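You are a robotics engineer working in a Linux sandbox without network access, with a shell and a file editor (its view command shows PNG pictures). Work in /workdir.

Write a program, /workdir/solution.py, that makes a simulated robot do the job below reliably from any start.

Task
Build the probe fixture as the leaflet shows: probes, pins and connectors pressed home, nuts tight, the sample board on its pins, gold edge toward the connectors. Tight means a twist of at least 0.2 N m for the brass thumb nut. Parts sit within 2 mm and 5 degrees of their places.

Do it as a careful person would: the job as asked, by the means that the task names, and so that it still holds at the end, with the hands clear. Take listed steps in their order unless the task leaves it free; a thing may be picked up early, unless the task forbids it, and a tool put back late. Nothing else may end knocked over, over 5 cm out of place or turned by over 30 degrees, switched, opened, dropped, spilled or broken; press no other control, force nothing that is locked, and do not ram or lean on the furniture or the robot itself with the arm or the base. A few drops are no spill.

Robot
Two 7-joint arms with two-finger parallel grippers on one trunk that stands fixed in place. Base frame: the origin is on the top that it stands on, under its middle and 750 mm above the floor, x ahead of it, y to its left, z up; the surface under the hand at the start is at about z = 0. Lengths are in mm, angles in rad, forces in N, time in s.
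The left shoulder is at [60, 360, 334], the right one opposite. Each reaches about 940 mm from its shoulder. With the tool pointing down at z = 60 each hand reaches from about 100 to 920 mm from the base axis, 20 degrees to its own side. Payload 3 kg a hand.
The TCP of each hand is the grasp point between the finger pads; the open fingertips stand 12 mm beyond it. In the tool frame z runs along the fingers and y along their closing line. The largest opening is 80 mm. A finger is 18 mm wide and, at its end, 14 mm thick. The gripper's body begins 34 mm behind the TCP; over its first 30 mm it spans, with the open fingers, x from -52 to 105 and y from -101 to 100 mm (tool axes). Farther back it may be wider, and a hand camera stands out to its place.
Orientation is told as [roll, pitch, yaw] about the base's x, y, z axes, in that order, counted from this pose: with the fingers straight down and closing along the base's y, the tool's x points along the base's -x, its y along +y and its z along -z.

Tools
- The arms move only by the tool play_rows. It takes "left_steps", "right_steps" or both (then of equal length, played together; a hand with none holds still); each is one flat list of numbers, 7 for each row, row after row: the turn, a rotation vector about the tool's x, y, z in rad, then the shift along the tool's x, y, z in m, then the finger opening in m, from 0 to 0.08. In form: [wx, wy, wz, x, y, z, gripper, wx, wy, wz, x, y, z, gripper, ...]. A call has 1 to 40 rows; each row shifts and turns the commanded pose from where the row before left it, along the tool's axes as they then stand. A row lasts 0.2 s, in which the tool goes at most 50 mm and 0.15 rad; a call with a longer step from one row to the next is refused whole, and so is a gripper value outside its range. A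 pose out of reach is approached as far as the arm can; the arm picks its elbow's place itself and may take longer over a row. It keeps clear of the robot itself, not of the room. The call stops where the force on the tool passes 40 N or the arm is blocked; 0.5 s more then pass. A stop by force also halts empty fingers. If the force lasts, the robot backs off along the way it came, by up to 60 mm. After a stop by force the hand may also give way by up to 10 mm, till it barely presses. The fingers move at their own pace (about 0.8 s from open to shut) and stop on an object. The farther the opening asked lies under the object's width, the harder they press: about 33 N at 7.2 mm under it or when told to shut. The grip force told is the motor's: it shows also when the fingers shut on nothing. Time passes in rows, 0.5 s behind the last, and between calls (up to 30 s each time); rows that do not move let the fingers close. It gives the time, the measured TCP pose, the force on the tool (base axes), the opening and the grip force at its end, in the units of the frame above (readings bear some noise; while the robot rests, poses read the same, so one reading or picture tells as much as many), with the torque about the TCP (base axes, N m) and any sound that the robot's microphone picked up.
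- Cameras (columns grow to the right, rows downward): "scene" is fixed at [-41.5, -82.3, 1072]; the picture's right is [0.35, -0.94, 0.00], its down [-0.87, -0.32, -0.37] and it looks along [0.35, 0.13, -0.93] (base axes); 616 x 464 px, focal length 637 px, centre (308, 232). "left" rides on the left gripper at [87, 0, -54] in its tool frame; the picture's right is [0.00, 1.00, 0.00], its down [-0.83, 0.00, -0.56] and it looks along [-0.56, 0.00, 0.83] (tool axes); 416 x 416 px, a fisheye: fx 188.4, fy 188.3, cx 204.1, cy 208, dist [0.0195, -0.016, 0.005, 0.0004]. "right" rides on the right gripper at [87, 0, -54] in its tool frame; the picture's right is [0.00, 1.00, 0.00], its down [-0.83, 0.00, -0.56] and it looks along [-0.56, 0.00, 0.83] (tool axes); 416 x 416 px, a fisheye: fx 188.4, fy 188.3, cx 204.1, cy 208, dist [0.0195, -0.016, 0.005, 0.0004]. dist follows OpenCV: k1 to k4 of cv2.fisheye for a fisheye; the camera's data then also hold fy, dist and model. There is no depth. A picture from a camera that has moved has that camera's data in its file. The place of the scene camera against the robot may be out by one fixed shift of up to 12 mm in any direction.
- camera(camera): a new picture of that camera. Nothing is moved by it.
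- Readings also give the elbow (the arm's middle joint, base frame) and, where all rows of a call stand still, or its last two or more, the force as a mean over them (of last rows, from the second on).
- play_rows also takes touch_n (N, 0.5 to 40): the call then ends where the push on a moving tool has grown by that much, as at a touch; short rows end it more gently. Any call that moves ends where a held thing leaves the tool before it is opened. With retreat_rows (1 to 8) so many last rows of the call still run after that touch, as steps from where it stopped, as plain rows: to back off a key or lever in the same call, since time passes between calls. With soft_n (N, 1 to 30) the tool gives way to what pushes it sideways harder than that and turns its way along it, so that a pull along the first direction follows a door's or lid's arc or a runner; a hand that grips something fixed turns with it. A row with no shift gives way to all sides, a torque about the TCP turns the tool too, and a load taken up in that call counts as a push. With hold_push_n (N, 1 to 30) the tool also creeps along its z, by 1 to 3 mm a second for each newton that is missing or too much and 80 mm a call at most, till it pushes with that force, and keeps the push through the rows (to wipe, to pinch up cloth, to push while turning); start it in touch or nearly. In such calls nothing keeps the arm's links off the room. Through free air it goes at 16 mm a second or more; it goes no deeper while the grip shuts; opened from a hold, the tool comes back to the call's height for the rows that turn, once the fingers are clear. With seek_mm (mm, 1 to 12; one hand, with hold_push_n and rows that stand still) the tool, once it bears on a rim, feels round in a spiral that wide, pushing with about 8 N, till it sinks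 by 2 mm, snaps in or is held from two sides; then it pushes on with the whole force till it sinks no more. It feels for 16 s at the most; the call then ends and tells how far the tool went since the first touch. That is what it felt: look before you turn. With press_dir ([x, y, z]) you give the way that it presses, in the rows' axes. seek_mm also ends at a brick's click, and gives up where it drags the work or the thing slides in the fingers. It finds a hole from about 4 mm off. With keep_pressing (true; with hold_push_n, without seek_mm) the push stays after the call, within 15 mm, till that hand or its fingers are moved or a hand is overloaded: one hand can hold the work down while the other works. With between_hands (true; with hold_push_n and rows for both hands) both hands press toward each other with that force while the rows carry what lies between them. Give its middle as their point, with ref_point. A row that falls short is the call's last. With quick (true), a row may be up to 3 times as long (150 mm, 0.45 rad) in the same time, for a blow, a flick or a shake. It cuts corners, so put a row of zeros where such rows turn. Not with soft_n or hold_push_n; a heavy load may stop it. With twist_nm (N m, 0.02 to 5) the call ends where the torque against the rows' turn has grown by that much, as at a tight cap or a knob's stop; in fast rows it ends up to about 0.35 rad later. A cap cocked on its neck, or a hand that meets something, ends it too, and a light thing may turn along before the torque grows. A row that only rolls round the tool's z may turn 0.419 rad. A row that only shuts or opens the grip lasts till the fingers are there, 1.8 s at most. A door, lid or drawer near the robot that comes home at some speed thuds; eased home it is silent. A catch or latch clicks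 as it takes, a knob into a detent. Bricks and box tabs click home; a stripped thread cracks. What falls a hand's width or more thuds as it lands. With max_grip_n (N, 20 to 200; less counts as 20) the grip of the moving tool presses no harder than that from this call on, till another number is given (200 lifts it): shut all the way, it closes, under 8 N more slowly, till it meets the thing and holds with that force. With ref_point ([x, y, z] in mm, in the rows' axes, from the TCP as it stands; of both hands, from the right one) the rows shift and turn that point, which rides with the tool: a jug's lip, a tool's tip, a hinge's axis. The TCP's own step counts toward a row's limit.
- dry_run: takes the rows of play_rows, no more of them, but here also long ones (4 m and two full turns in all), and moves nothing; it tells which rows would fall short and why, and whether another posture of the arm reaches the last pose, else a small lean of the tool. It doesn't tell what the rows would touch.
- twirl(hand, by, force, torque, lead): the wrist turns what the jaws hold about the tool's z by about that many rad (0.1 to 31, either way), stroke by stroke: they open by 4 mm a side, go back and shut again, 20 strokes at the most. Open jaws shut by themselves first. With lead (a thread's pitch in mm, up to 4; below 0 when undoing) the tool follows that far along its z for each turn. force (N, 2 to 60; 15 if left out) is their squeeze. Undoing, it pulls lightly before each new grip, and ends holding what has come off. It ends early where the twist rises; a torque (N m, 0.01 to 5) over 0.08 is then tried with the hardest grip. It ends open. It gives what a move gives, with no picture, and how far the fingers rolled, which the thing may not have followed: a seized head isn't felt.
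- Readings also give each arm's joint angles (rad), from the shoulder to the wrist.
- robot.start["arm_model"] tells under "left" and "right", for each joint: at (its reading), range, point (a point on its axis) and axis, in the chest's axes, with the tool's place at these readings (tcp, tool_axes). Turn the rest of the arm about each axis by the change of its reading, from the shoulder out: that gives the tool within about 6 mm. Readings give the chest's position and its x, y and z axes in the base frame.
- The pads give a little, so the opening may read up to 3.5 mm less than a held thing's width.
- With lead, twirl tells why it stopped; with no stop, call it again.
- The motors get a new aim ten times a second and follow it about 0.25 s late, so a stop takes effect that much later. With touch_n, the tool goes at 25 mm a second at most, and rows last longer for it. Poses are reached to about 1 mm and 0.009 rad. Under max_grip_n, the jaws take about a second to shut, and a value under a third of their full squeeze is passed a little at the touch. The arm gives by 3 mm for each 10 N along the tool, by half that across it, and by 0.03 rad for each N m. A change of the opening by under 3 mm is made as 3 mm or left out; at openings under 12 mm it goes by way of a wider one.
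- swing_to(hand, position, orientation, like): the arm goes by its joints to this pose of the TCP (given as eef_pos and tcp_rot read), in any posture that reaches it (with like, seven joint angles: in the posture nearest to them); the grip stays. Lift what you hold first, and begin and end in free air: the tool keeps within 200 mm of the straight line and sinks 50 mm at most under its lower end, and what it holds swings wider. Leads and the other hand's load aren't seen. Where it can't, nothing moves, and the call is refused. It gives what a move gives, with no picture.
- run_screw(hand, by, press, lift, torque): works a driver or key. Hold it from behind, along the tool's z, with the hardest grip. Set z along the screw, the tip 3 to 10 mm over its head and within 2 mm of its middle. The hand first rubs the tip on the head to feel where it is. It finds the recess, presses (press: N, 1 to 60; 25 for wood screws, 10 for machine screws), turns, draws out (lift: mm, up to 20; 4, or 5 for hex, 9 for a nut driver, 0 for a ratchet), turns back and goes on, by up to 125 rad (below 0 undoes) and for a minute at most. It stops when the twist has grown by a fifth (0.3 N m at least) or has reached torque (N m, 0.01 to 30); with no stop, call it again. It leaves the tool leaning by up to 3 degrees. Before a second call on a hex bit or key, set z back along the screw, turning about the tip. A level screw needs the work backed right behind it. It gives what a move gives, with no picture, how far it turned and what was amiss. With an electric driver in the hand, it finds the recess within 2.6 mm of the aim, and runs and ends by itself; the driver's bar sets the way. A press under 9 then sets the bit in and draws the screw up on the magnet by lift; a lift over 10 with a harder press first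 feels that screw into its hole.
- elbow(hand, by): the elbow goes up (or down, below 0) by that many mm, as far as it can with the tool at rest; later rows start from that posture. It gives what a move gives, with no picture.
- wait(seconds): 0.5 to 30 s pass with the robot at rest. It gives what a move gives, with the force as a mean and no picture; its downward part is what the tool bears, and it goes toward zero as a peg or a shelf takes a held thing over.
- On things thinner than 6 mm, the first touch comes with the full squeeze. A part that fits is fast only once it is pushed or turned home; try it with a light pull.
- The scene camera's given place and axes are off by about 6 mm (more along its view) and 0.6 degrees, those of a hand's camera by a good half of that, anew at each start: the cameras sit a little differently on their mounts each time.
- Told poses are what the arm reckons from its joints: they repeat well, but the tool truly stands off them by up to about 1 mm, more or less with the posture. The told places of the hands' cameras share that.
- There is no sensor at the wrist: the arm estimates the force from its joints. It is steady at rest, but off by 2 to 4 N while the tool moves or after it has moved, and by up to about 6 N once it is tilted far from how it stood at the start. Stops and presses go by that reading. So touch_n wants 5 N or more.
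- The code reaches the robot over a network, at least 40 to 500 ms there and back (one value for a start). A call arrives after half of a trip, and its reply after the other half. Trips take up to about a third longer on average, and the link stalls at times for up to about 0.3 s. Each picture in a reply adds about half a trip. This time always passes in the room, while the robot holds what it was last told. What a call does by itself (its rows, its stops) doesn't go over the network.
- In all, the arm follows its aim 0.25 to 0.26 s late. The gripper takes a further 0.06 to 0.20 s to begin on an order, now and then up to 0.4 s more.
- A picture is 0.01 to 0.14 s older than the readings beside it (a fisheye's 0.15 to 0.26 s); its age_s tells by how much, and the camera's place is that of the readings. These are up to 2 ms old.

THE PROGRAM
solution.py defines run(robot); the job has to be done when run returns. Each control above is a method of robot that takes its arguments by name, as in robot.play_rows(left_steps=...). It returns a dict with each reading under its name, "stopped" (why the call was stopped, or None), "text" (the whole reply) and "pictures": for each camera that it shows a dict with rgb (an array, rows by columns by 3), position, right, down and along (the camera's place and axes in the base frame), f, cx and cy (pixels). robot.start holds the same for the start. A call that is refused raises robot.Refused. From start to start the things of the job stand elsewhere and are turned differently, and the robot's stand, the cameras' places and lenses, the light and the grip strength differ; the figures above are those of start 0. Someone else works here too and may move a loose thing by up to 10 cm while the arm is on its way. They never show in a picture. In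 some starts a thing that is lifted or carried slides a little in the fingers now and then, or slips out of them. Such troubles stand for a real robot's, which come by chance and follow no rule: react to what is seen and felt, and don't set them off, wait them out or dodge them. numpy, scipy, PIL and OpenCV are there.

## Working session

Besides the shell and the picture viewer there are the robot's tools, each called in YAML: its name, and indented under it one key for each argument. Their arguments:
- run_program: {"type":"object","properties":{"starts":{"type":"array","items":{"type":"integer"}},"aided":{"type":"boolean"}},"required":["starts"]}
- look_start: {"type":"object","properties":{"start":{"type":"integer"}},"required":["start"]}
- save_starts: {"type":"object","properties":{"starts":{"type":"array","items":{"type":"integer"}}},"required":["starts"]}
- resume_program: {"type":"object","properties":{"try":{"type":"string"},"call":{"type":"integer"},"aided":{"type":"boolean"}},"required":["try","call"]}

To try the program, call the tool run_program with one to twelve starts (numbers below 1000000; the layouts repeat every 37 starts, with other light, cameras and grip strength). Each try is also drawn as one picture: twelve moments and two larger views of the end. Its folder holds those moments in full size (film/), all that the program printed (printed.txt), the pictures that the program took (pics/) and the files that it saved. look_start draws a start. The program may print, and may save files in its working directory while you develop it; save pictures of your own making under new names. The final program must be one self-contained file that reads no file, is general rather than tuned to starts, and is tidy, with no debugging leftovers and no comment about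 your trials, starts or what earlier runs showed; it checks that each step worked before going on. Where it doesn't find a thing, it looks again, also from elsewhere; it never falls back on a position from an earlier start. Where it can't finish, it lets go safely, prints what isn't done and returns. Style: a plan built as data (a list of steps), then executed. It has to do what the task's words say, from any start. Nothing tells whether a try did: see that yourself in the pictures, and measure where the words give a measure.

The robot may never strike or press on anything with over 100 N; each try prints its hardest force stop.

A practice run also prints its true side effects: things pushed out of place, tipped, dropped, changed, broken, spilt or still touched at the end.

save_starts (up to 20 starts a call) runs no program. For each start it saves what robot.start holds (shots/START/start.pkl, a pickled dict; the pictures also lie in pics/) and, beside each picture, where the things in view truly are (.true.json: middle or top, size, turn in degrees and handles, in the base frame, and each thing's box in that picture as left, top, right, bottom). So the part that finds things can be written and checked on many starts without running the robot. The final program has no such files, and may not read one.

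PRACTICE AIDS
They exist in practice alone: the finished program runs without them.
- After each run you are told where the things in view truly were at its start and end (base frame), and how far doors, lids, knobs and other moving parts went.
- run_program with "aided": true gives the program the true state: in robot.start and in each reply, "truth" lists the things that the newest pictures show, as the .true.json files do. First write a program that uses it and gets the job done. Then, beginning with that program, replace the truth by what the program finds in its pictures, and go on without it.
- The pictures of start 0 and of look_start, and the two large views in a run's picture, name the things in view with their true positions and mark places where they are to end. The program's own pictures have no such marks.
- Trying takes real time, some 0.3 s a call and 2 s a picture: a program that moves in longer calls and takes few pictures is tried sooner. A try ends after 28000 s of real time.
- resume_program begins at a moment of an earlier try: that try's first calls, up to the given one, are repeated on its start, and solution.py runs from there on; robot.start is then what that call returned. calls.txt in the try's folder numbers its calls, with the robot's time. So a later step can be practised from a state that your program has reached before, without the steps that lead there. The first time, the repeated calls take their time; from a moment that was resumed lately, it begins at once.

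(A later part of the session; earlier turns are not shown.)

```bash
cd /workdir/w; cat src/60_arm.py src/70_plan.py
```

```text
# ---------------------------------------------------------------- the arms

CARRY = 160


class Mishap(Exception):
    """Something went otherwise than planned; the step can be tried again."""


class Arm:
    """One arm: where it is and where it is told to be, what it holds, and its camera."""

    def __init__(self, robot, side):
        self.robot, self.side, self.sign = robot, side, 1 if side == "left" else -1
        self.shoulder = np.add(robot.start["arm_model"][side]["point"][0], robot.start["chest position"])
        self.rest = Pose(tool_axes(0), self.shoulder + [200, 380 * self.sign, 6])
        self.read(robot.start)
        self.aim, self.opening = self.pose, 80
        self.mount, self.white = MOUNT, None
        self.held, self.grip = None, None
        self.shunned = []

    def read(self, reply):
        roll, pitch, yaw = reply[f"{self.side}_tcp_rot"]
        self.pose = Pose(tool_axes(yaw, pitch, roll), reply[f"{self.side}_eef_pos"])
        self.gap, self.joints = reply[f"{self.side}_opening"], reply[f"{self.side}_joint angles"]

    def bearing(self, pose):
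        """The tool's tilt, its yaw without the tilt, and how far that yaw is from the middle of the wrist's range."""
        tilt = tilt_of(-pose.R[:, 2])
        x, y, _ = pose.p - self.shoulder
        middle = np.arctan2(y, x) - self.sign * np.pi / 4
        twist = wrap(Pose(turn(-tilt) @ pose.R).yaw + np.pi - middle)
        return tilt, middle + twist, twist

    def strain(self, pose):
        """How hard it is to come down to a pose: near zero at ease, large at a limit of the joints."""
        tilt, _, twist = self.bearing(pose)
        down = pose.R[:, 2]
        wrists = pose.p + np.linspace(0, max(0, CARRY - pose.p[2]), 4)[:, None] * Z - 207 * down - self.shoulder
        spans = np.hypot(wrists @ down, length(np.cross(wrists, down)) - 88)
        excess = [(215 - spans.min()) / 14, (spans.max() - 675) / 12, (abs(twist) - 2.1) / 0.2]
        failed = sum(np.exp(-(length(pose.p - other.p) / 25) ** 2 - (angle_between(pose, other) / 0.4) ** 2)
                     for other in self.shunned)
        return np.exp(np.minimum(excess, 9)).sum() + 10 * failed + 0.1 * abs(twist)

    def route(self, target, height):
        """Poses that lead up, across and over the target, around the shoulder and within the wrist's range."""
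        ends = []
        for pose in (self.aim, target):
            tilt, yaw, _ = self.bearing(pose)
            ends.append([*pose.p[:2] - self.shoulder[:2], max(pose.p[2], height), yaw, *tilt])
        ends = np.array(ends)
        change, nearest_end = ends[1] - ends[0], min(330, *length(ends[:, :2]))
        count = int(max(length(change[:3]) / 44, (abs(change[3]) + length(change[4:])) / 0.14)) + 2
        poses = []
        for x, y, z, yaw, *tilt in np.linspace(*ends, count):
            flat = np.array([x, y]) * max(1, nearest_end / np.hypot(x, y))
            poses.append(Pose(turn(tilt) @ tool_axes(yaw), [*flat + self.shoulder[:2], z]))
        return [poses[0], *poses, poses[-1]]

    def rows(self, poses, step, swing):
        """Rows that lead through the poses, none longer than step and swing."""
        rows = []
        for start, end in zip([self.aim, *poses], poses):
            vector, shift = turn_of(start.R.T @ end.R), start.R.T @ (end.p - start.p)
            count = int(max(length(shift) / step, length(vector) / swing)) + 1
            rows += [[*vector / count, *turn(-vector * i / count) @ shift / count / 1000, self.opening / 1000]
                     for i in range(count)]
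        return np.array(rows)

    def steps(self, rows):
        return {f"{self.side}_steps": rows.ravel().tolist()}

    def reaches(self, poses):
        rows = self.rows(poses[:-1][::1 + len(poses) // 12] + poses[-1:], 200, 1.5)
        return "fall short" not in self.robot.dry_run(**self.steps(rows))["text"]

    def play(self, poses, step=46, swing=0.145, **options):
        """Leads the tool through the poses. Tells whether one of the options stopped it, and what was heard."""
        rows = self.rows(poses, step, swing)
        for part in np.array_split(rows, (len(rows) + 39) // 40):
            reply = self.robot.play_rows(**self.steps(part), **options)
            self.read(reply)
            short = "out of reach" in reply["text"]
            if reply["stopped"] or short:
                break
        if reply["stopped"] or short or "hold_push_n" in options:
            self.aim = self.pose
        else:
            drift = 0.3 * turn_of(self.pose.R @ poses[-1].R.T), 0.3 * (self.pose.p - poses[-1].p)
            self.aim = poses[-1].turned(drift[0], poses[-1].p) + drift[1] * (self.held is None or not options)
        if self.held:
            self.held.pose = self.pose @ self.grip.pose.inverse()
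            if self.gap < self.grip.width / 2:
                thing, self.held = self.held, None
                thing.score = 0
                raise Mishap(f"the {thing.kind.name} slipped out of the fingers")
        if short or (reply["stopped"] and not options):
            self.shunned.append(poses[-1])
            raise Mishap(f"the {self.side} arm didn't get there: {reply['stopped'] or 'out of reach'}")
        return bool(reply["stopped"]), reply["text"]

    def unwind(self, height):
        """Rises, and brings the elbow back over the line from the shoulder to the hand."""
        self.play([self.aim + max(0, height - self.aim.p[2]) * Z])
        _, yaw, twist = self.bearing(self.aim)
        like = np.array(self.joints) * [0, 1, 0, 1, 1, 1, 0]
        like[[0, 6]] = self.sign * np.array([twist - yaw, twist]) - np.pi / 4
        angles = Rotation.from_matrix(self.aim.R @ tool_axes(0)).as_euler("xyz")
        try:
            self.read(self.robot.swing_to(hand=self.side, position=self.aim.p.tolist(), orientation=angles.tolist(), like=like.tolist()))
        except self.robot.Refused as refusal:
            print(f"The {self.side} arm keeps its posture: {refusal}")

    def go(self, target, **options):
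        return self.play([target, target], **options)

    def open(self, opening):
        self.opening, self.held = min(80, opening), None
        self.play([self.aim])

    def shut(self):
        self.opening = 0
        self.play([self.aim])

    def press(self, force, **options):
        """Pushes straight down with this force."""
        return self.play([self.aim] * 5, hold_push_n=force, press_dir=(-self.aim.R[2]).tolist(), **options)

    def shoot(self):
        return self.robot.camera(camera=self.side)["pictures"][self.side], self.pose, round(self.gap)

    def view(self, picture, pose, gap):
        view = View(picture, pose @ self.mount, self.white)
        view.cover(hand(gap, gap), pose, grow=0.5)
        return view

    def look(self):
        return self.view(*self.shoot())


# ---------------------------------------------------------------- choosing grips

TOO_HARD = 25
FIXED = "base", "tray"

# One way to have a part in hand: the part's pose, and by how much the fingers open around it.
Hold = namedtuple("Hold", "cost arm grip pose play")


class Surroundings:
    """What stands near a place, as points, to tell how cramped the hand would be there."""

    def __init__(self, place, things, bulky):
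        groups = [(thing.pose(thing.shape.cloud), 1.3 if thing.kind.name in FIXED else 3.0, thing) for thing in things
                  if length(thing.middle - place) < thing.shape.radius + 300] + [(bulky, 8.0, None)]
        groups = [(points[(length((points - place)[:, :2]) < 260) & (points[:, 2] > place[2] - 70)], *rest)
                  for points, *rest in groups]
        self.points = np.vstack([points for points, _, _ in groups])
        self.owners = np.repeat(np.arange(len(groups)), [len(points) for points, _, _ in groups])
        self.margins, self.things = np.array([group[1] for group in groups]), [group[2] for group in groups]

    def costs(self, shape, tool):
        """For each neighbour, a cost that grows as the hand comes near it."""
        points = tool.inverse()(self.points)
        depth, across = points[:, 2], length(points[:, :2])
        near = (depth < 25) & (across < np.where(depth < -20, 135, 75))
        gaps = np.full(len(self.things), 100.0)
        np.minimum.at(gaps, self.owners[near], shape.gap(points[near]))
        costs = 4 * np.exp(-gaps / self.margins)
        costs[-1] = min(costs[-1], 10)
        return costs

    def cramp(self, shape, tool):
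        return self.costs(shape, tool).sum() + np.exp(min(9, -shape.lowest(tool) / 0.7))


def tilt_cost(tool):
    return 3 * max(0, 1 + tool.R[2, 2]) ** 0.5 + (TOO_HARD if tool.R[2, 2] > -0.6 else 0)


def holds(arms, grip, poses, surroundings, plays):
    """For each arm that can, the cheapest way to have a part in this grip at one of the poses."""
    best = {}
    for pose in poses:
        tool = pose @ grip.pose
        if tilt_cost(tool) > TOO_HARD:
            continue
        costs = {arm: arm.strain(tool) + tilt_cost(tool) for arm in arms}
        for rank, play in enumerate(plays):
            hopeful = [arm for arm in arms if costs[arm] + rank < (best[arm].cost if arm in best else TOO_HARD)]
            cramp = hopeful and surroundings.cramp(hand(grip.width, grip.width + play), tool)
            for arm in hopeful:
                if costs[arm] + rank + cramp < (best[arm].cost if arm in best else TOO_HARD):
                    best[arm] = Hold(costs[arm] + rank + cramp, arm, grip, pose, play)
    return list(best.values())


def meeting(giver, given, taker, taken, twins):
    """Where two arms can hold one part in these grips: the cost, the giver's pose, and the part's twin for the taker."""
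    best = TOO_HARD, None, None
    giving, taking = hand(given.width, given.width + 7), hand(taken.width, taken.width + 10)
    for twin in twins:
        other = given.pose.inverse() @ twin @ taken.pose
        if giving.gap(other(taking.cloud[:400])).min() < 0.5 or giving.gap(other(taking.cloud[400:])).min() < 3:
            continue
        toward = unit(Z - other.R[:, 2]) * -giver.sign
        side = unit(np.cross(toward, X if abs(toward[0]) < 0.9 else Y))
        for swing, roll in product((0, 0.5, -0.5), np.arange(12) * np.pi / 6):
            R = turn(swing * Z) @ turn(roll * Y) @ np.array([side, toward, np.cross(side, toward)])
            tool = Pose(R, (350, 0, 260))
            cost = sum(arm.strain(pose) + 2 * (1 + pose.R[2, 2]) ** 2 for arm, pose in ((giver, tool), (taker, tool @ other)))
            best = min(best, (cost + abs(swing), tool, twin), key=lambda choice: choice[0])
    return best


# How a part gets to its seat: straight, through the other hand (with place and tool), or by way of a free spot.
Way = namedtuple("Way", "cost thing pick place tool twin", defaults=(None, None, None))


def best_way(arms, thing, seat, at_thing, at_seat, bound):
    """The cheapest way to bring a thing to the seat, if one costs less than the bound."""
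    kind, best, picks, places = thing.kind, Way(bound, None, None), [], []
    here, there = ([pose @ twin for twin in kind.twins] for pose in (thing.pose, seat))
    for grip in kind.grips:
        if grip.cost + 1 > best.cost:
            break
        taken, put = holds(arms, grip, here, at_thing, (13, 7)), holds(arms, grip, there, at_seat, (7,))
        picks, places = picks + taken, places + put
        for pick, place in product(taken, put):
            if pick.arm is place.arm and grip.cost + pick.cost + place.cost < best.cost:
                best = Way(grip.cost + pick.cost + place.cost, thing, pick, place)
    pairs = [(4 + pick.cost + pick.grip.cost + place.cost + place.grip.cost, pick, place)
             for pick, place in product(picks, places) if pick.arm is not place.arm and kind.shape.radius < 50]
    for cost, pick, place in sorted(pairs, key=lambda pair: pair[0])[:1500]:
        if cost + 1 > best.cost:
            break
        extra, tool, twin = meeting(pick.arm, pick.grip, place.arm, place.grip, kind.twins[::3] if kind.round else kind.twins)
        if tool and cost + extra < best.cost:
            best = Way(cost + extra, thing, pick, place, tool, twin)
    for pick in picks:
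        if 15 + pick.cost + pick.grip.cost < best.cost:
            best = Way(15 + pick.cost + pick.grip.cost, thing, pick)
    return best
```

```bash
cd /workdir/w; cat src/80_bench.py
```

```text
# ---------------------------------------------------------------- keeping track of the table

TABLE = 70, 540, -540, 660
LARGE = "base", "leaflet", "plate", "board", "tray"


class Unfinished(Exception):
    """The job can't be finished."""


class Bench:
    """The arms and what is known of the things before them. A thing with a score of zero is lost."""

    def __init__(self, robot):
        self.arms = [Arm(robot, "right"), Arm(robot, "left")]
        self.things, self.bulky = [], np.zeros((0, 3))

    def known(self, name=None, but=None):
        return [t for t in self.things if t.score > 0 and t is not but and name in (None, t.kind.name)]

    @property
    def base(self):
        return self.known("base")[0]

    def surroundings(self, place, but=None):
        carried = [arm.held for arm in self.arms]
        return Surroundings(place, [thing for thing in self.known(but=but) if thing not in carried], self.bulky)

    def path(self, arm, target, lowest=CARRY):
        """The lowest route to the target that keeps the hand and its load off the leaflet."""
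        points = hand(80, 80).cloud[::12]
        if arm.held:
            points = np.vstack([points, arm.grip.pose.inverse()(arm.held.shape.cloud[::5])])
        for height in (lowest, lowest + 60, lowest + 140):
            route = arm.route(target, height)
            if all(leaflet.gap(pose(points)).min() > 15 for leaflet in self.known("leaflet") for pose in route):
                break
        return [*route, target, target]

    def park(self, arm, lowest=CARRY):
        if length(arm.aim.p - arm.rest.p) > 10:
            arm.play(self.path(arm, arm.rest, lowest))

    def try_travel(self, arm, target, beyond=(), alone=True):
        """Takes the arm to the target, if it reaches that and the poses beyond it."""
        for other in self.arms:
            if alone and other is not arm:
                self.park(other)
        if abs(arm.joints[2]) > 0.6:
            arm.unwind(CARRY)
        path = self.path(arm, target)
        if not arm.reaches([*path, *beyond]):
            arm.shunned.append([target, *beyond][-1])
            return False
        arm.play(path)
        return True

    def travel(self, arm, target, beyond=(), alone=True):
        if not self.try_travel(arm, target, beyond, alone):
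            raise Mishap(f"the {arm.side} arm doesn't reach the place in that posture")

    def look_at(self, point, earlier=()):
        """A close view of a point, from a side that the earlier views leave out."""
        near, options = self.surroundings(point + 60 * Z), []
        for yaw, pitch, far in product(np.arange(12) * np.pi / 6, (0, 0.35), (90, 130, 180)):
            R = tool_axes(yaw, pitch)
            pose = Pose(R, point - R @ [58 - 0.53 * far, 0, far])
            cost = far / 30 + pitch + near.cramp(hand(80, 80), pose + -20 * Z) + TOO_HARD * (pose.p[2] < 92)
            cost += sum(5 * np.exp(-length(pose(MOUNT.p) - view.eye.p) / 50) for view in earlier)
            for arm in self.arms:
                effort = length(pose.p - arm.aim.p) / 300 + 0.5 * abs(arm.bearing(pose)[1] - arm.bearing(arm.aim)[1])
                options.append((cost + effort + arm.strain(pose) + 100 * bool(arm.held), arm, pose))
        for _, arm, pose in sorted(options, key=lambda option: option[0])[:8]:
            arm.opening = 0 if arm.held else 80
            if self.try_travel(arm, pose):
                return arm.look()
        raise Mishap("no hand reaches a place to look from")

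    def sweep(self, shift=0):
        """Views of the whole table, taken with the free hands."""
        views = []
        for arm in [arm for arm in self.arms if not arm.held]:
            shots, arm.opening = [], 80
            for i, y in enumerate(np.arange(590, 140, -110) if arm.sign > 0 else np.arange(-510, 160, 110)):
                if self.try_travel(arm, Pose(tool_axes(0, 0.2), (315 + 90 * ((i + shift) % 2), y, CARRY))):
                    shots.append(arm.shoot())
            if arm.white is None:
                arm.mount, arm.white = calibrate([picture for picture, _, _ in shots])
            views += [arm.view(*shot) for shot in shots]
        return views

    def missing(self, kind):
        return kind.count - len(self.known(kind.name))

    def note(self, thing):
        if thing.kind.name == "leaflet":
            thing.shape = LEAFLET_STAND
        self.things.append(straighten(thing))

    def locate(self, kinds, views, area, levels):
        """Notes the missing things of these kinds that the views show: first those that are easy to tell."""
        for kind, tray in product(kinds, self.known("tray")):
            for place in kind.racks:
                thing = Thing(kind.shape, tray.pose @ Pose(p=place), kind, Stance(np.eye(3), 0, 0, place[2]))
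                if self.missing(kind) and not any(overlap(thing, other) for other in self.known()):
                    if settle(thing, nearest(views, thing.middle), self.known(), 1.0).score > 0.33:
                        self.note(thing)
        for easy, kind in product((True, False), kinds):
            stances = kind.stances[:1] if easy else kind.stances
            where = (400, 640, -400, 400) if kind.name == "leaflet" else area
            for thing in find(kind, self.missing(kind), views, where, levels, self.known(), stances):
                if thing.score < SURE and not easy:
                    thing = self.look_closer(thing, views)
                if thing and (thing.score >= SURE or not easy):
                    self.note(thing)

    def look_closer(self, thing, views):
        """The doubtful thing as closer views show it, if they do."""
        if thing.kind.name == "leaflet":
            return thing
        for _ in range(2):
            views.append(self.look_at(thing.middle, views))
        level = thing.shape.lowest(thing.pose)
        found = find(thing.kind, 1, views, around(thing.middle, 25), [level], self.known(), thing.kind.stances)
        return found[0] if found else None

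    def hunt(self, kind, place):
        """Looks for one more thing of a kind, near a place and then ever farther from it."""
        place, views, missing = np.array([*place[:2], 20]), [], self.missing(kind)
        levels = (12, 45, 80) if kind.name in LARGE else (4, 37, 70)[:2 + any(t.seat for t in self.known("plate"))]
        for reach, ring, count in ((50, 0, 2), (170, 90, 4), (330, 220, 6), (1200, 0, 0)):
            for angle in np.arange(count) * 2 * np.pi / max(1, count):
                spot = place + ring * np.array([np.cos(angle), np.sin(angle), 0])
                views.append(self.look_at(np.clip(spot, (130, -480, 0), (460, 600, 50)), views))
            views += [] if count else self.sweep(1)
            area = np.clip(around(place, reach), np.repeat(TABLE[::2], 2), np.repeat(TABLE[1::2], 2))
            self.locate([kind], views, area, levels)
            if self.missing(kind) < missing:
                return
        raise Unfinished(f"the {kind.name} wasn't found")

    def survey(self):
        for arm in self.arms:
            self.park(arm, lowest=340)
        views = self.sweep()
        self.bulky = find_bulky(views, (90, 620, -700, 800))
        self.locate([KINDS[name] for name in LARGE], views, TABLE, [17])
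        area = TABLE
        for tray in self.known("tray"):
            area = np.clip(around(tray.middle, 260), (70, 70, -700, -700), (540, 540, 700, 700))
            for x, y in ((-55, 10), (-55, 90), (55, 90), (55, 10)):
                views.append(self.look_at(tray.pose((x, y, 15)), views))
        self.locate([kind for kind in KINDS.values() if kind.name not in LARGE], views, area, [5])
        for kind in KINDS.values():
            while kind.grips and self.missing(kind):
                self.hunt(kind, self.known("tray")[0].pose((0, 70, 0)) if self.known("tray") else (350, -100))

    def find_lost(self):
        """Looks again for whatever is no longer where it was thought to be."""
        for thing in [thing for thing in self.things if thing.score == 0]:
            self.hunt(thing.kind, thing.middle)
            self.things.remove(thing)
        if not self.known("base"):
            self.hunt(KINDS["base"], np.array([300, 100, 0]))
        self.move_base(self.base.pose)

    def move_base(self, pose):
        self.base.pose = pose
        for thing in self.things:
            if thing.seat:
                thing.pose = pose @ thing.seat

    def check_base(self, view):
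        """Fits the base to a new view."""
        base, others = self.base, self.known(but=self.base)
        level = Pose(turn(base.pose.yaw * Z), base.pose.p * [1, 1, 0])
        self.move_base(fit(base.shape, level, [view], [0, 0, 0.02, 2, 2, 0.4], others))
        if match(base, [view], others) < 0.2:
            base.score = 0
            raise Mishap("the base isn't where it was")
```

```bash
cd /workdir/w; cat src/85_job.py src/90_plan.py; cat hook.py build.py
```

```text
# ---------------------------------------------------------------- the skills

THREAD_PITCH = 1.5


class Job(Bench):
    """What the robot does with the parts. Each skill checks its result and raises Mishap if it is amiss."""

    def creep(self, arm, target, step=10):
        """Goes on to the target till something is touched twice. Tells how far it stays short, and what was heard."""
        heard = ""
        for _ in range(2):
            touched, text = arm.go(target, step=step, touch_n=6)
            heard += text
            if not touched or length(arm.pose.p - target.p) < 2:
                break
        return length(arm.pose.p - target.p) * touched, heard

    def grasp(self, arm, thing, grip, play, giver=None):
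        """Checks the thing's place from close by, goes in and shuts the fingers on it."""
        tool = thing.pose @ grip.pose
        back = -55 * tool.R[:, 2]
        arm.opening = grip.width + play
        self.travel(arm, tool + back, [tool], alone=not giver)
        view, others = arm.look(), self.known(but=thing)
        if giver:
            others = [Thing(hand(round(giver.gap), round(giver.gap)), giver.pose)]
        doubt = [0.01, 0.01, 0.01, 1.5, 1.5, 1.5] if giver else [0.01, 0.01, 0.1, 3, 3, 0.5]
        thing.pose = fit(thing.shape, thing.pose, [view], doubt, others)
        if not giver and match(thing, [view], others) < 0.45 * min(thing.score, 0.5):
            thing.score = 0
            raise Mishap(f"the {thing.kind.name} isn't where it was")
        target = thing.pose @ grip.pose
        arm.go(target + back * 0.6)
        short, _ = self.creep(arm, target)
        if short < 4:
            arm.shut()
        if short >= 4 or not -3.5 < arm.gap - grip.width < 2.5:
            arm.shunned.append(tool)
            arm.open(grip.width + play)
            arm.go(arm.aim + back, step=15)
            thing.score *= bool(giver)
            raise Mishap(f"the fingers didn't get hold of the {thing.kind.name}")
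        arm.held, arm.grip = thing, grip._replace(pose=grip.pose @ Pose(p=-short * Z))

    def check_hold(self, arm, view):
        """Fits the held part to a new view, since it may have slid or turned between the pads."""
        thing, tool, tried = arm.held, arm.pose, []
        views, fingers = [view.bare], [Thing(hand(arm.grip.width + 1, arm.grip.width + 1), tool)]
        for slide in (0, 3, 6, 9, -3):
            doubt = [0, 0, 0, 0.2, 0.3, 2] if thing.kind.round else [0.01, 0.02, 0.01, 1, 0.4, 2]
            pose = fit(thing.shape, thing.pose + -slide * Z, views, doubt, fingers, tool.R, tool.p)
            tried.append((match(replace(thing, pose=pose), views, fingers) - 0.003 * abs(slide), pose))
        score, pose = max(tried, key=lambda trial: trial[0])
        if score > 0.15:
            thing.pose, arm.grip = pose, arm.grip._replace(pose=pose.inverse() @ tool)
        return score > 0.15

    def release(self, arm):
        arm.open(max(arm.gap + 7, 18))
        arm.go(arm.aim + 50 * Z, step=20)

    def hand_over(self, way):
        giver, taker, thing = way.pick.arm, way.place.arm, way.thing
        self.travel(giver, way.tool)
        self.check_hold(giver, giver.look())
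        thing.pose = thing.pose @ way.twin
        giver.grip = giver.grip._replace(pose=way.twin.inverse() @ giver.grip.pose)
        self.grasp(taker, thing, way.place.grip, 10, giver)
        giver.open(giver.gap + 7)
        giver.go(giver.aim + -70 * giver.aim.R[:, 2], step=15)
        return taker

    def set_down(self, arm):
        """Lays the held part on a free spot of the table."""
        thing, grip, options = arm.held, arm.grip, []
        taken = np.vstack([self.bulky, *[other.pose(other.shape.cloud[::4]) for other in self.known(but=thing)]])
        spots = np.array(list(product(spread(130, 440, 25), spread(-420, 520, 25))))
        room = np.array([length(taken[:, :2] - spot).min() for spot in spots]) - thing.shape.radius
        merit = np.minimum(room, 70) - 0.04 * length(spots - arm.pose.p[:2]) - 0.1 * np.abs(spots[:, 1])
        level = thing.pose.turned(-tilt_of(-arm.pose.R[:, 2]), thing.middle)
        level = min((level, thing.pose), key=lambda pose: thing.shape.middle @ pose.R[2] + pose.p[2] - thing.shape.lowest(pose))
        for i in best_apart(merit - merit.min(), spots, 60, 6):
            poses = [Pose(spin.R @ level.R, [*spots[i], 0] - spin.R @ level.R @ thing.shape.middle) for spin in spins(12)]
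            poses = [pose + -min(pose(thing.shape.cloud)[:, 2].min(), hand(20, 20).lowest(pose @ grip.pose) - 1) * Z for pose in poses]
            for hold in holds([arm], grip, poses, self.surroundings(poses[0].p, thing), (7,)):
                options.append((hold.cost - 0.2 * merit[i], hold.pose @ grip.pose))
        for _, tool in sorted(options, key=lambda option: option[0]):
            if self.try_travel(arm, tool + 25 * Z, [tool]):
                self.creep(arm, tool + -2 * Z, step=3)
                self.release(arm)
                thing.score = 0
                return
        raise Unfinished(f"there is no free spot for the {thing.kind.name}")

    def choose(self, things, seat):
        """The cheapest way to bring one of the things to the seat. Easy ways are sought first."""
        at_seat = self.surroundings(seat.p + 20 * Z)
        for bound in (2.5, 5, 10, 2 * TOO_HARD):
            way = Way(bound, None, None)
            for thing in things:
                other = best_way(self.arms, thing, seat, self.surroundings(thing.middle, thing), at_seat, way.cost)
                way = other if other.thing else way
            if way.thing:
                return way
        raise Unfinished(f"the fingers find no room around the {things[0].kind.name}")

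    def fetch(self, step):
        """Takes a part of the step's kind in a grip that suits its seat. Tells which arm has it, if one has."""
        seat = self.base.pose @ step.seat
        if all(thing.seat for thing in self.known(step.part)):
            self.hunt(KINDS[step.part], (self.known("tray") + [self.base])[0].middle)
        way = self.choose([thing for thing in self.known(step.part) if not thing.seat], seat)
        arm, way.thing.pose = way.pick.arm, way.pick.pose
        self.grasp(arm, way.thing, way.pick.grip, way.pick.play)
        arm.go(arm.aim + 30 * Z, step=10)
        if not way.place:
            self.set_down(arm)
            raise Mishap(f"the {step.part} was laid where it can be gripped better")
        return self.hand_over(way) if way.tool else arm

    def insert(self, arm, step):
        """Brings the held part over its seat and puts it on. Tells whether it went home."""
        thing, seat = arm.held, self.base.pose @ step.seat
        twins = [seat @ twin for twin in thing.kind.twins]
        options = holds([arm], arm.grip, twins, self.surroundings(seat.p + 20 * Z), (7,))
        if not options:
            return False
        seat = self.base.pose.inverse() @ options[0].pose

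        def over(height):
            return self.base.pose @ (seat + height * Z) @ arm.grip.pose

        def align():
            view = arm.look()
            held = self.check_hold(arm, view)
            self.check_base(view)
            return held

        self.travel(arm, over(CARRY - over(0).p[2]), [over(0)])
        align()
        for seek in (3, 4, 6):
            arm.go(over(step.entry + 9), step=30)
            if not align():
                return False
            arm.go(over(step.entry + 3))
            _, heard = arm.go(over(step.rest - 0.5), step=step.pace, touch_n=6)
            if "snap" in heard:
                arm.press(step.push)
            elif step.snaps or step.rest or arm.pose.p[2] - over(0).p[2] > 1.5:
                heard += arm.press(step.push, seek_mm=seek)[1]
            off = arm.pose.p - over(step.rest).p
            if "snap" in heard if step.snaps else off[2] < 2 and length(off[:2]) < 3.5:
                thing.seat = seat + step.rest * Z
                return True
            arm.go(arm.aim + (step.entry + 5 - off[2]) * Z, step=8)
        return False

    def check_seat(self, arm, thing):
        """Checks in a picture, and if that leaves a doubt in two more, that the part sits where it should."""
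        views = [arm.look()]
        for _ in range(3):
            self.check_base(views[-1])
            seen = [replace(thing, pose=fit(thing.shape, thing.pose + rise * Z, views, [0.01, 0.01, 0.02, 0.5, 0.5, 2],
                                            self.known(but=thing))) for rise in (0, 3.5, 7)]
            score, off = max((match(one, views, self.known(but=thing)), length(one.middle - thing.middle)) for one in seen)
            if score > 0.2 and off < 2:
                return
            views.append(self.look_at(thing.middle, views))
        thing.score, thing.seat = 0, None
        raise Mishap(f"the {thing.kind.name} doesn't sit on its seat")

    def mount(self, step):
        arm = next((arm for arm in self.arms if arm.held), None) or self.fetch(step)
        thing = arm.held
        if not self.insert(arm, step):
            self.set_down(arm)
            raise Mishap(f"the {step.part} didn't go home")
        if step.rest:
            self.stroke(arm, self.free_turn(arm, thing, arm.aim))
        self.release(arm)
        self.check_seat(arm, thing)

    def free_turn(self, arm, nut, tool, most=3.2):
        """How far the tool can turn the nut from this pose on."""
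        near, shape = self.surroundings(nut.middle, nut), hand(25, 35)
        for angle in np.arange(0, most + 0.1, 0.2):
            pose = tool.turned(-angle * Z, nut.pose.p)
            if arm.strain(pose) + near.cramp(shape, pose) > 4:
                return max(0, angle - 0.2)
        return most

    def stroke(self, arm, angle, lead=THREAD_PITCH, **options):
        """Turns the tool clockwise about the nut, sinking with the thread. Tells whether the twist stopped it."""
        start, axis = arm.aim, (arm.aim @ arm.grip.pose.inverse()).p
        upright = start.R[2, 2] < -0.999
        count = int(abs(angle) / (0.4 if upright else 0.14)) + 1
        poses = [start.turned(-a * Z, axis) + -a * lead / (2 * np.pi) * Z for a in np.linspace(0, angle, count + 1)]
        return arm.play([*poses, poses[-1]], **{"swing": 0.41 if upright else 0.145, **options})[0]

    def tighten(self, step):
        """Runs the nut down its stud, stroke by stroke, till the twist shows that it is tight."""
        nut = min(self.known("nut"), key=lambda nut: length(nut.pose.p - self.base.pose(step.seat.p)))
        grip, options = nut.kind.grips[0], []
        for arm, spin in product(self.arms, nut.kind.twins):
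            tool = Pose(spin.R, nut.pose.p) @ grip.pose
            angle = self.free_turn(arm, nut, tool)
            twist = arm.bearing(tool)[2] - angle / 2
            options.append((abs(twist) / 3 - angle + length(arm.aim.p - tool.p) / 1000, arm, tool.R, angle))
        _, arm, R, angle = min(options, key=lambda option: option[0])
        if angle < 0.6:
            raise Unfinished("the hand has no room to turn the nut")

        def start():
            return Pose(R, nut.pose(grip.pose.p))

        arm.opening = 35
        self.travel(arm, start() + 30 * Z, [start()])
        self.check_base(arm.look())
        if self.creep(arm, start())[0] > 3:
            self.release(arm)
            raise Mishap("the fingers didn't get down to the nut")
        arm.grip, tight, turned = grip, False, 0
        while not tight and turned < 70:
            arm.shut()
            if abs(arm.gap - grip.width) > 2.5:
                break
            stopped = self.stroke(arm, angle, THREAD_PITCH * (nut.seat.p[2] > step.seat.p[2]), twist_nm=0.3)
            done = arm.bearing(start())[1] - arm.bearing(arm.pose)[1]
            turned += max(done, 0.5)
            nut.seat = Pose(p=np.maximum(step.seat.p, nut.seat.p - done * THREAD_PITCH / (2 * np.pi) * Z))
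            self.move_base(self.base.pose)
            self.turn_back(arm, start())
            if stopped or turned > 42:
                arm.shut()
                tight = self.stroke(arm, 0.6, 0, swing=0.1, twist_nm=0.23)
                self.stroke(arm, 0.3 * tight, 0)
                if not tight:
                    self.turn_back(arm, start())
        arm.open(35)
        arm.go(arm.aim + 45 * Z, step=20)
        if not tight:
            raise Mishap("the nut doesn't get tight")
        nut.seat = step.seat
        self.check_seat(arm, nut)

    def turn_back(self, arm, start):
        arm.opening = 35
        angle = arm.bearing(start)[1] - arm.bearing(arm.aim)[1]
        turns = np.linspace(angle, 0, int(abs(angle) / 0.39) + 2)[1:]
        arm.play([arm.aim, *[start.turned(-a * Z, start.p) for a in turns], start], swing=0.41)

    def do(self, step):
        for _ in range(8):
            try:
                if self.things:
                    self.find_lost()
                return step.skill(self, step) if step.part else step.skill(self)
            except Mishap as mishap:
                print(f"{step.name}: {mishap}.")
        raise Unfinished("it failed again and again")

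    def clear_away(self):
        """Lays down whatever is still held and takes both hands away."""
        for arm in self.arms:
            try:
                if arm.held:
                    self.set_down(arm)
                self.park(arm)
            except (Mishap, Unfinished) as trouble:
                print(f"While clearing away: {trouble}.")


# ---------------------------------------------------------------- the plan

# seat: where the part's foot ends, in the base's frame; entry: how far above that it first meets the fixture;
# push: the force to seat it (N); snaps: whether it must be heard to go home; rest: how high it stays till it is
# turned; pace: the length of a row while it feels its way down.
Step = namedtuple("Step", "name skill part seat entry push snaps rest pace", defaults=(None, None, 0, 0, False, 0, 4))


def mount(part, x, y, level, **how):
    return Step(f"put the {part} at ({x}, {y})", Job.mount, part, Pose(p=(x, y, level)), **how)


PLAN = [
    Step("find the parts", Job.survey),
    *[mount(f"{colour} probe", x, y, 36, entry=10, push=18, snaps=True)
      for colour, places in SOCKETS.items() for x, y in places],
    *[mount("pin", x, y, 36, entry=10, push=26, snaps=True) for x, y in BUSHINGS],
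    mount("grey connector", -45, -66, 37, entry=9, push=26, snaps=True),
    mount("green connector", 45, -66, 37, entry=9, push=26, snaps=True),
    *[mount("spacer", x, y, 35, entry=44, push=8) for x, y in STUDS],
    mount("plate", 0, 20, 64, entry=30, push=10),
    *[step for x, y in STUDS for step in (
        mount("nut", x, y, 69, entry=10, push=6, rest=7.5, pace=1),
        Step(f"tighten the nut at ({x}, {y})", Job.tighten, "nut", Pose(p=(x, y, 69))))],
    mount("board", 0, 20, 83, entry=11, push=6, pace=2),
]


def run(robot):
    job, left = Job(robot), list(PLAN)
    try:
        while left:
            job.do(left[0])
            left.pop(0)
    except (Unfinished, robot.Refused) as reason:
        print(f"Stopped, because {reason}. Not done: {'; '.join(step.name for step in left)}.")
    job.clear_away()
    if not left:
        print("The fixture is built.")
# ================= development hook (not part of the final program)
import pickle as _pk, time as _tm, sys as _sys, os as _os, traceback as _tb
_LOG=open('log.txt','w'); _ST={'n':0,'truth':None,'clock':0,'shots':0,'cpu':_tm.process_time()}
RESUME=None
def log(*a): print(*a,file=_LOG,flush=True)
def _f(v,k=1): return '('+','.join(f'{x:.{k}f}' for x in v)+')'
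def _d(t,po=None):
    po=po or t.pose; sh=t.shape; c=po((sh.cloud.min(0)+sh.cloud.max(0))/2)
    return f"{_f(c)} t{np.degrees(np.arccos(np.clip(po.R[2,2],-1,1))):.1f} y{np.degrees(po.yaw):.1f}"
_NM={'fixture base':'base','white spacer':'spacer','guide plate':'plate','green sample board':'board','locating pin':'pin','brass thumb nut':'nut'}
def _tr(t):
    T=[u for u in _ST['truth'] or [] if t.kind and _NM.get(u['name'],u['name'])==t.kind.name]
    if not T: return ''
    u=min(T,key=lambda u:length(np.array(u['centre'])-t.middle))
    return f" TRUE {_f(u['centre'],0)} t{u['tilt']} y{u['yaw']:.0f}"
class _Proxy:
    def __init__(s,robot): s._r=robot; s.start=robot.start; s.Refused=robot.Refused
    def __getattr__(s,name):
        f=getattr(s._r,name)
        def call(**kw):
            cpu=_tm.process_time()-_ST['cpu']
            try: r=f(**kw)
            except s.Refused as e: log('  REFUSED',name,e); raise
            _ST['cpu']=_tm.process_time(); _ST['n']+=1; _ST['clock']=r.get('clock',_ST['clock'])
            head=f"  #{_ST['n']} {_ST['clock']:.0f}s"+(f" cpu{cpu:.0f}" if cpu>1.5 else '')
            if name=='camera': _ST['truth']=r.get('truth'); log(head,'camera',kw['camera'],'shot',_ST['shots'])
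            elif name=='dry_run':
                if 'fall short' in r['text']: log(head,'dry',r['text'][:300].replace('\n',' '))
            else:
                side='left' if 'left_steps' in kw or kw.get('hand')=='left' else 'right'; g=lambda k:r[side+'_'+k]
                opts={k:v for k,v in kw.items() if not k.endswith('_steps') and k!='press_dir'}
                extra=[l for l in r['text'].split('\n') if 'heard' in l or 'reach' in l or 'since' in l]
                log(head,side[0],name if name!='play_rows' else f"{len(kw[side+'_steps'])//7}r",opts or '',_f(g('eef_pos')),_f(g('tcp_rot'),2),'F',_f(g('wrist_force'),0),f"Mz{g('moment')[2]:.2f} o{g('opening')} g{g('grip_force'):.0f} q7 {g('joint angles')[6]:.2f} q3 {g('joint angles')[2]:.2f}",('STOP '+r['stopped'][:60]) if r['stopped'] else '',*[e[:200] for e in extra])
            return r
        return call
def _wrap(cls,name,before=None,after=None):
    old=getattr(cls,name)
    def new(self,*a,**k):
        if before: before(self,*a,**k)
        r=old(self,*a,**k)
        if after: after(self,r,*a,**k)
        return r
    setattr(cls,name,new)
def _shot(arm,r):
    _os.makedirs('shots',exist_ok=True); job=_ST['job']
    _pk.dump(dict(side=arm.side,pic=r[0],pose=(r[1].R,r[1].p),gap=r[2],truth=_ST['truth'],n=_ST['n'],state=_state(job,False)),open(f"shots/{_ST['shots']}.pkl",'wb')); _ST['shots']+=1
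_wrap(Arm,'shoot',after=_shot)
_P=lambda p:None if p is None else (p.R,p.p)
_U=lambda p:None if p is None else Pose(*p)
def _state(job,bulky=True):
    return dict(things=[(t.kind.name,_P(t.pose),t.stance and tuple(t.stance),t.score,_P(t.seat)) for t in job.things],bulky=job.bulky if bulky else None,
      arms=[dict(aim=_P(a.aim),pose=_P(a.pose),gap=a.gap,opening=a.opening,mount=_P(a.mount),white=a.white,held=job.things.index(a.held) if a.held else None,grip=a.grip and (_P(a.grip.pose),*a.grip[1:]),shunned=[_P(p) for p in a.shunned],shoulder=a.shoulder) for a in job.arms],n=_ST['n'])
def _restore(job,S):
    job.things=[Thing(LEAFLET_STAND if n=='leaflet' else KINDS[n].shape,_U(p),KINDS[n],st and Stance(*st),sc,_U(se)) for n,p,st,sc,se in S['things']]
    if S['bulky'] is not None: job.bulky=S['bulky']
    for a,d in zip(job.arms,S['arms']):
        a.aim,a.pose,a.gap,a.opening,a.mount,a.white=_U(d['aim']),_U(d['pose']),d['gap'],d['opening'],_U(d['mount']),d['white']
        a.joints=[0]*7; a.held=None if d['held'] is None else job.things[d['held']]; a.grip=d['grip'] and Grip(_U(d['grip'][0]),*d['grip'][1:]); a.shunned=[_U(p) for p in d['shunned']]
def _do(job,step):
    _ST['job']=job; k=_ALL.index(step); _os.makedirs('states',exist_ok=True); _pk.dump(_state(job),open(f'states/{k}.pkl','wb'))
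    log(f"== STEP {k} {step.name} after call {_ST['n']} at {_ST['clock']:.0f}s")
_ALL=list(PLAN)
_wrap(Job,'do',before=_do)
def _hd(h):
    tool=h.pose@h.grip.pose; tilt,yaw,tw=h.arm.bearing(tool)
    return f"{h.arm.side[0]} c{h.cost:.1f} g{h.grip.cost:.1f} w{h.grip.width} t{np.degrees(length(tilt)):.0f} z{tool.p[2]:.0f} play{h.play}"
_wrap(Job,'choose',after=lambda job,w,*a:log(f"WAY {w.cost:.1f} {w.thing.kind.name} {_d(w.thing)} | {_hd(w.pick)} | {_hd(w.place) if w.place else 'RELAY'} {'HANDOVER' if w.tool else ''}"))
_wrap(Job,'note',after=lambda job,r,t:log(f"NOTE {t.kind.name} {t.score:.2f} {_d(t)}{_tr(t)}"))
_wrap(Job,'check_hold',after=lambda job,r,arm,view:log(f"HOLD {r} {_d(arm.held)}{_tr(arm.held)} tcp in part {_f(arm.grip.pose.p)} lean {_f(np.degrees(tilt_of(-arm.grip.pose.R[:,2]))[:2])} best {_ST.get('best',0):.2f}") or _ST.update(best=0))
for _n in ('hunt','set_down','hand_over','look_closer','tighten'): _wrap(Job,_n,before=lambda job,*a,_n=_n,**k:log('DO',_n))
_match=match
def match(thing,views,others=()):
    s=_match(thing,views,others); fr=_sys._getframe(1); who=fr.f_code.co_name
    if who in('<genexpr>','<listcomp>'): who=fr.f_back.f_code.co_name
    if who=='check_hold': _ST['best']=max(_ST.get('best',0),s)
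    elif who!='settle': log(f"   {who}: {thing.kind.name if thing.kind else ''} {s:.2f} {_d(thing)}{_tr(thing)}")
    return s
_mi=Mishap.__init__
def _mishap(self,*a): log('MISHAP',*a); _mi(self,*a)
Mishap.__init__=_mishap
_run=run
def run(robot):
    global PLAN
    robot=_Proxy(robot)
    if RESUME:
        S=_pk.load(open(f'/workdir/runs/{RESUME[0]}/states/{RESUME[1]}.pkl','rb')); PLAN=_ALL[RESUME[1]:RESUME[2]]; _ST['n']=S['n']
        robot.start={**_pk.load(open('/workdir/shots/0/start.pkl','rb')),**robot.start}
        _wrap(Job,'__init__',after=lambda job,r,*a:_restore(job,S))
    try: _run(robot)
    except Exception: log(_tb.format_exc()); raise
    log(f"END at {_ST['clock']:.0f}s, {_ST['n']} calls, {_ST['shots']} shots, cpu {_tm.process_time():.0f}")
"""build.py [final]: src/*.py -> /workdir/w/sol.py (library) ; and /workdir/solution.py with 'dev' or 'final'"""
import glob,sys
text=''.join(open(f).read() for f in sorted(glob.glob('/workdir/w/src/*.py'))).rstrip()+'\n'
open('/workdir/w/sol.py','w').write(text)
if len(sys.argv)>1:
    if sys.argv[1]=='dev': text+='\n\n'+open('/workdir/w/hook.py').read()
    if len(sys.argv)>2: text+='\n\n'+open(sys.argv[2]).read()
    open('/workdir/solution.py','w').write(text)
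```

```bash
cd /workdir/w; cat dv.py ed.py; ls; ls ../runs; ls ../runs/017* | head -40
```

```text
import sys,glob,pickle; sys.path.insert(0,'/workdir/w')
from sol import *
import sol
def shots(run): return pickle.load(open(glob.glob(f'/workdir/runs/{run}')[0]+'/shots.pkl','rb'))
def toolpose(read,h):
    r=read[h+'_tcp_rot']; return Pose(tool_axes(r[2],r[1],r[0]),read[h+'_eef_pos'])
RUNS=[f'013_start{i}' for i in (1,2,3,6,8,9,12,17,20,24,26,28)]
def overlay(view,items,centre=None,size=60,scale=6,others=(),label=''):
    """upright crop with the traced edges"""
    if centre is None: c=np.array([208,208.]); size=208
    else: c=np.round(view.project(np.array(centre,float)))
    M=np.array([[-scale,0,(c[0]+size)*scale],[0,-scale,(c[1]+size)*scale]],float)
    im=cv2.warpAffine(np.uint8(view.rgb[:,:,::-1]),M,(int(2*size*scale),int(2*size*scale)),flags=cv2.INTER_CUBIC)
    for k,(sh,po) in enumerate(items):
        _,px,n,_=trace(view,sh,po,others)
        for p,nn in zip(px,n):
            t=np.array([-nn[1],nn[0]])*2.0/scale
            a=M@[*(p-t),1]; b=M@[*(p+t),1]
            cv2.line(im,tuple(int(v*8) for v in a),tuple(int(v*8) for v in b),(255,0,255),1,cv2.LINE_AA,3)
    cv2.putText(im,label,(3,14),0,0.5,(0,255,255),1)
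    return im
def montage(ims,cols,out='/workdir/w/m.png'):
    h=max(i.shape[0] for i in ims); w=max(i.shape[1] for i in ims)
    M=np.zeros(((len(ims)+cols-1)//cols*h,cols*w,3),np.uint8)
    for k,i in enumerate(ims):
        r,c=divmod(k,cols); M[r*h:r*h+i.shape[0],c*w:c*w+i.shape[1]]=i
    cv2.imwrite(out,M)

def hand_shape(o):
    f=[block(20,14,-8,12,None,0,s*(o/2+7)) for s in(-1,1)]+[block(20,18,-20,-8,None,0,s*(o/2+14)) for s in(-1,1)]+[block(20,26,-34,-20,None,0,s*(o/2+17)) for s in(-1,1)]
    return Shape(block(44,204,-110,-34),*f,step=50)
NOM=Pose(Rotation.from_matrix(np.array([[0,1,0],[-.8271,0,-.562],[-.562,0,.8271]]).T).as_matrix(),[86.55,0,-53.35])
def mount(e): return NOM.turned(np.array(e[:3]),NOM.p)+np.array(e[3:6])
def pts_of(view,shape,pose):
    P,D,F=shape.outline(pose.inverse()(view.eye.p)[None]); return pose(P[0]),D[0]@pose.R.T,F[0]
def ba(build,x0,sig,windows=(5,4,3,2,1.5,1,1,1),verbose=False,eps=None):
    """build(x)-> list of (view,shape,pose,others); views' eye set by build (copy)"""
    x=np.array(x0,float); sig=np.array(sig,float)
    for w in windows:
        items=build(x); C=[]
        for v,sh,po,oth in items:
            P,D,F=pts_of(v,sh,po); px=v.project(P); al=v.project(P+D)-px
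            k=F&unhidden(v,P,[Thing(sh,po),*oth])&(length(al)>.25*188/length(P-v.eye.p))
            n=unit(al[k])[:,::-1]*[-1,1]
            if k.sum()==0: C.append((k,px[k],n,np.zeros(0),np.zeros(0))); continue
            o,c=edge_offsets(v,px[k],n,w); C.append((k,px[k],n,o,c/(1+(o/(.6*w))**2)/w**2*4))
        J=[]
        for i in range(len(x)):
            d=np.zeros(len(x)); h=min(sig[i]*.3,.2); d[i]=h; col=[]
            if h==0: J.append(np.zeros(sum(len(c[3]) for c in C))); continue
            for (v,sh,po,_),(k,px,n,o,c) in zip(build(x+d),C):
                P=pts_of(v,sh,po)[0]
                col.append(((v.project(P[k])-px)*n).sum(-1)/h*sig[i] if len(P)==len(k) else np.zeros(k.sum()))
            J.append(np.concatenate(col))
        J=np.array(J).T; o=np.concatenate([c[3] for c in C]); W=np.concatenate([c[4] for c in C])
        H=J.T@(J*W[:,None])+np.eye(len(x))
        x=x+sig*np.linalg.solve(H,J.T@(W*o)-(x-x0)/np.where(sig>0,sig,1))
        if verbose: print(w,len(o),np.sqrt((W*o*o).sum()/W.sum()).round(3),np.round(x,3))
    return x,np.sqrt((W*o*o).sum()/W.sum()),np.sqrt(np.diag(np.linalg.inv(H)))*sig
import copy
def views_of(S,idx,M=NOM):
    out=[]
    for i in idx:
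        s=S[i]; T=toolpose(s['read'],s['cam']); v=View(s['pic'],T@M[s['cam']][0],M[s['cam']][1]) if isinstance(M,dict) else View(s['pic'],T@M); v.T=T; v.cam=s['cam']
        v.cover(hand_shape(s['read'][s['cam']+'_opening']),T,grow=1.5 if isinstance(M,dict) else 6); out.append(v)
    return out
def re_eye(v,M,k=1):
    v.lines(0); u=copy.copy(v); u.eye=v.T@M; u.focal=v.focal*np.float32(k); return u
def flat(x,y,z,yaw): return Pose(turn(Z*yaw),[x,y,z])
_cache={}
def calib(run):
    import os
    f=f'/workdir/w/cal_{run}.pkl'
    if os.path.exists(f): return {h:(Pose(*v[:2]),v[2]) for h,v in pickle.load(open(f,'rb')).items()}
    S=shots(run); M={}
    for h in('left','right'):
        P=[s['pic'] for s in S if s['cam']==h and s['read'][h+'_opening']>79.5][:6]
        if P: M[h]=calibrate(P)
    pickle.dump({h:(m.R,m.p,w) for h,(m,w) in M.items()},open(f,'wb')); return M
def truth(run):
    S=shots(run); T={}
    for s in S:
        for t in s['truth'] or []: T[(t['name'],tuple(t['centre']))]=t
    return list(T.values())

NAMES={'fixture base':'base','white spacer':'spacer','guide plate':'plate','green sample board':'board','locating pin':'pin','brass thumb nut':'nut'}
def descr(sh,po):
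    c=po((sh.cloud.min(0)+sh.cloud.max(0))/2)
    return f"({c[0]:.1f},{c[1]:.1f},{c[2]:.1f}) tilt {np.degrees(np.arccos(np.clip(po.R[2,2],-1,1))):.0f} yaw {np.degrees(po.yaw):.0f}"
def load(run,k):
    """a shot of a hooked run: view, state, truth"""
    import types
    s=pickle.load(open(glob.glob(f'/workdir/runs/{run}')[0]+f'/shots/{k}.pkl','rb')); U=lambda p:None if p is None else Pose(*p)
    d=s['state']['arms'][s['side']=='left']; tool=U(s['pose'])
    v=View(s['pic'],tool@U(d['mount']),d['white'] if d['white'] is not None else (190,)*3); v.cover(hand(s['gap'],s['gap']),tool,grow=0.5); v.T=tool
    things=[Thing(LEAFLET_STAND if n=='leaflet' else KINDS[n].shape,U(p),KINDS[n],st and Stance(*st),sc,U(se)) for n,p,st,sc,se in s['state']['things']]
    return types.SimpleNamespace(view=v,tool=tool,things=things,held=None if d['held'] is None else things[d['held']],grip=d['grip'] and Grip(U(d['grip'][0]),*d['grip'][1:]),truth=s['truth'],gap=s['gap'],n=s['n'],side=s['side'],mount=U(d['mount']),pic=s['pic'])
def sub(f,a,b):
    f='/workdir/w/src/'+f if '/' not in f else f
    s=open(f).read(); assert s.count(a)==1,(f,a,s.count(a)); open(f,'w').write(s.replace(a,b))
__pycache__
arm1.py
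ba0.py
ba1.pkl
build.py
cal_013_start1.pkl
cal_013_start12.pkl
cal_013_start17.pkl
cal_013_start2.pkl
cal_013_start20.pkl
cal_013_start24.pkl
cal_013_start26.pkl
cal_013_start28.pkl
cal_013_start3.pkl
cal_013_start6.pkl
cal_013_start8.pkl
cal_013_start9.pkl
cam0.py
dv.py
e.py
ed.py
found_013_start28.pkl
found_013_start9.pkl
hook.py
lg.py
lg.sh
lib0.py
m.png
m2.png
m3.png
mont.py
o1.txt
o2.txt
ov_board.pkl
ov_green.pkl
ov_grey.pkl
ov_nut.pkl
ov_pin.pkl
ov_plate.pkl
ov_probe.pkl
ov_spacer.pkl
p0.pkl
sol.py
src
src_v0
sv.py
t1.py
t10.py
t11.py
t12.py
t13.py
t14.py
t15.py
t16.py
t17.py
t18.py
t19.py
t2.py
t20.py
t21.py
t22.py
t23.py
t24.py
t25.py
t26.py
t27.py
t28.py
t29.py
t3.py
t30.py
t31.py
t32.py
t33.py
t4.py
t5.py
t6.py
t7.py
t8.py
t9.py
tab.py
v.py
world_013_start1.pkl
world_013_start12.pkl
world_013_start17.pkl
world_013_start2.pkl
world_013_start20.pkl
world_013_start24.pkl
world_013_start26.pkl
world_013_start28.pkl
world_013_start3.pkl
world_013_start6.pkl
world_013_start8.pkl
world_013_start9.pkl
x1.py
002_start1
004_start0
005_start0
006_start0
007_start0
008_start0
009_start0
010_start0
011_start0
012_start0
013_start1
013_start12
013_start17
013_start2
013_start20
013_start24
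013_start26
013_start28
013_start3
013_start6
013_start8
013_start9
014_start9
015_start0
016_start0
017_start0
017_start1
017_start24
017_start26
017_start9
018_start1
018_start11
018_start2
018_start4
../runs/017_start0:
calls.txt
film
film.png
log.txt
pics
printed.txt
shots
solution.py
states

../runs/017_start1:
calls.txt
film
film.png
log.txt
pics
printed.txt
shots
solution.py
states

../runs/017_start24:
calls.txt
film
film.png
log.txt
pics
printed.txt
shots
solution.py
states

../runs/017_start26:
calls.txt
film
film.png
log.txt
pics
printed.txt
```

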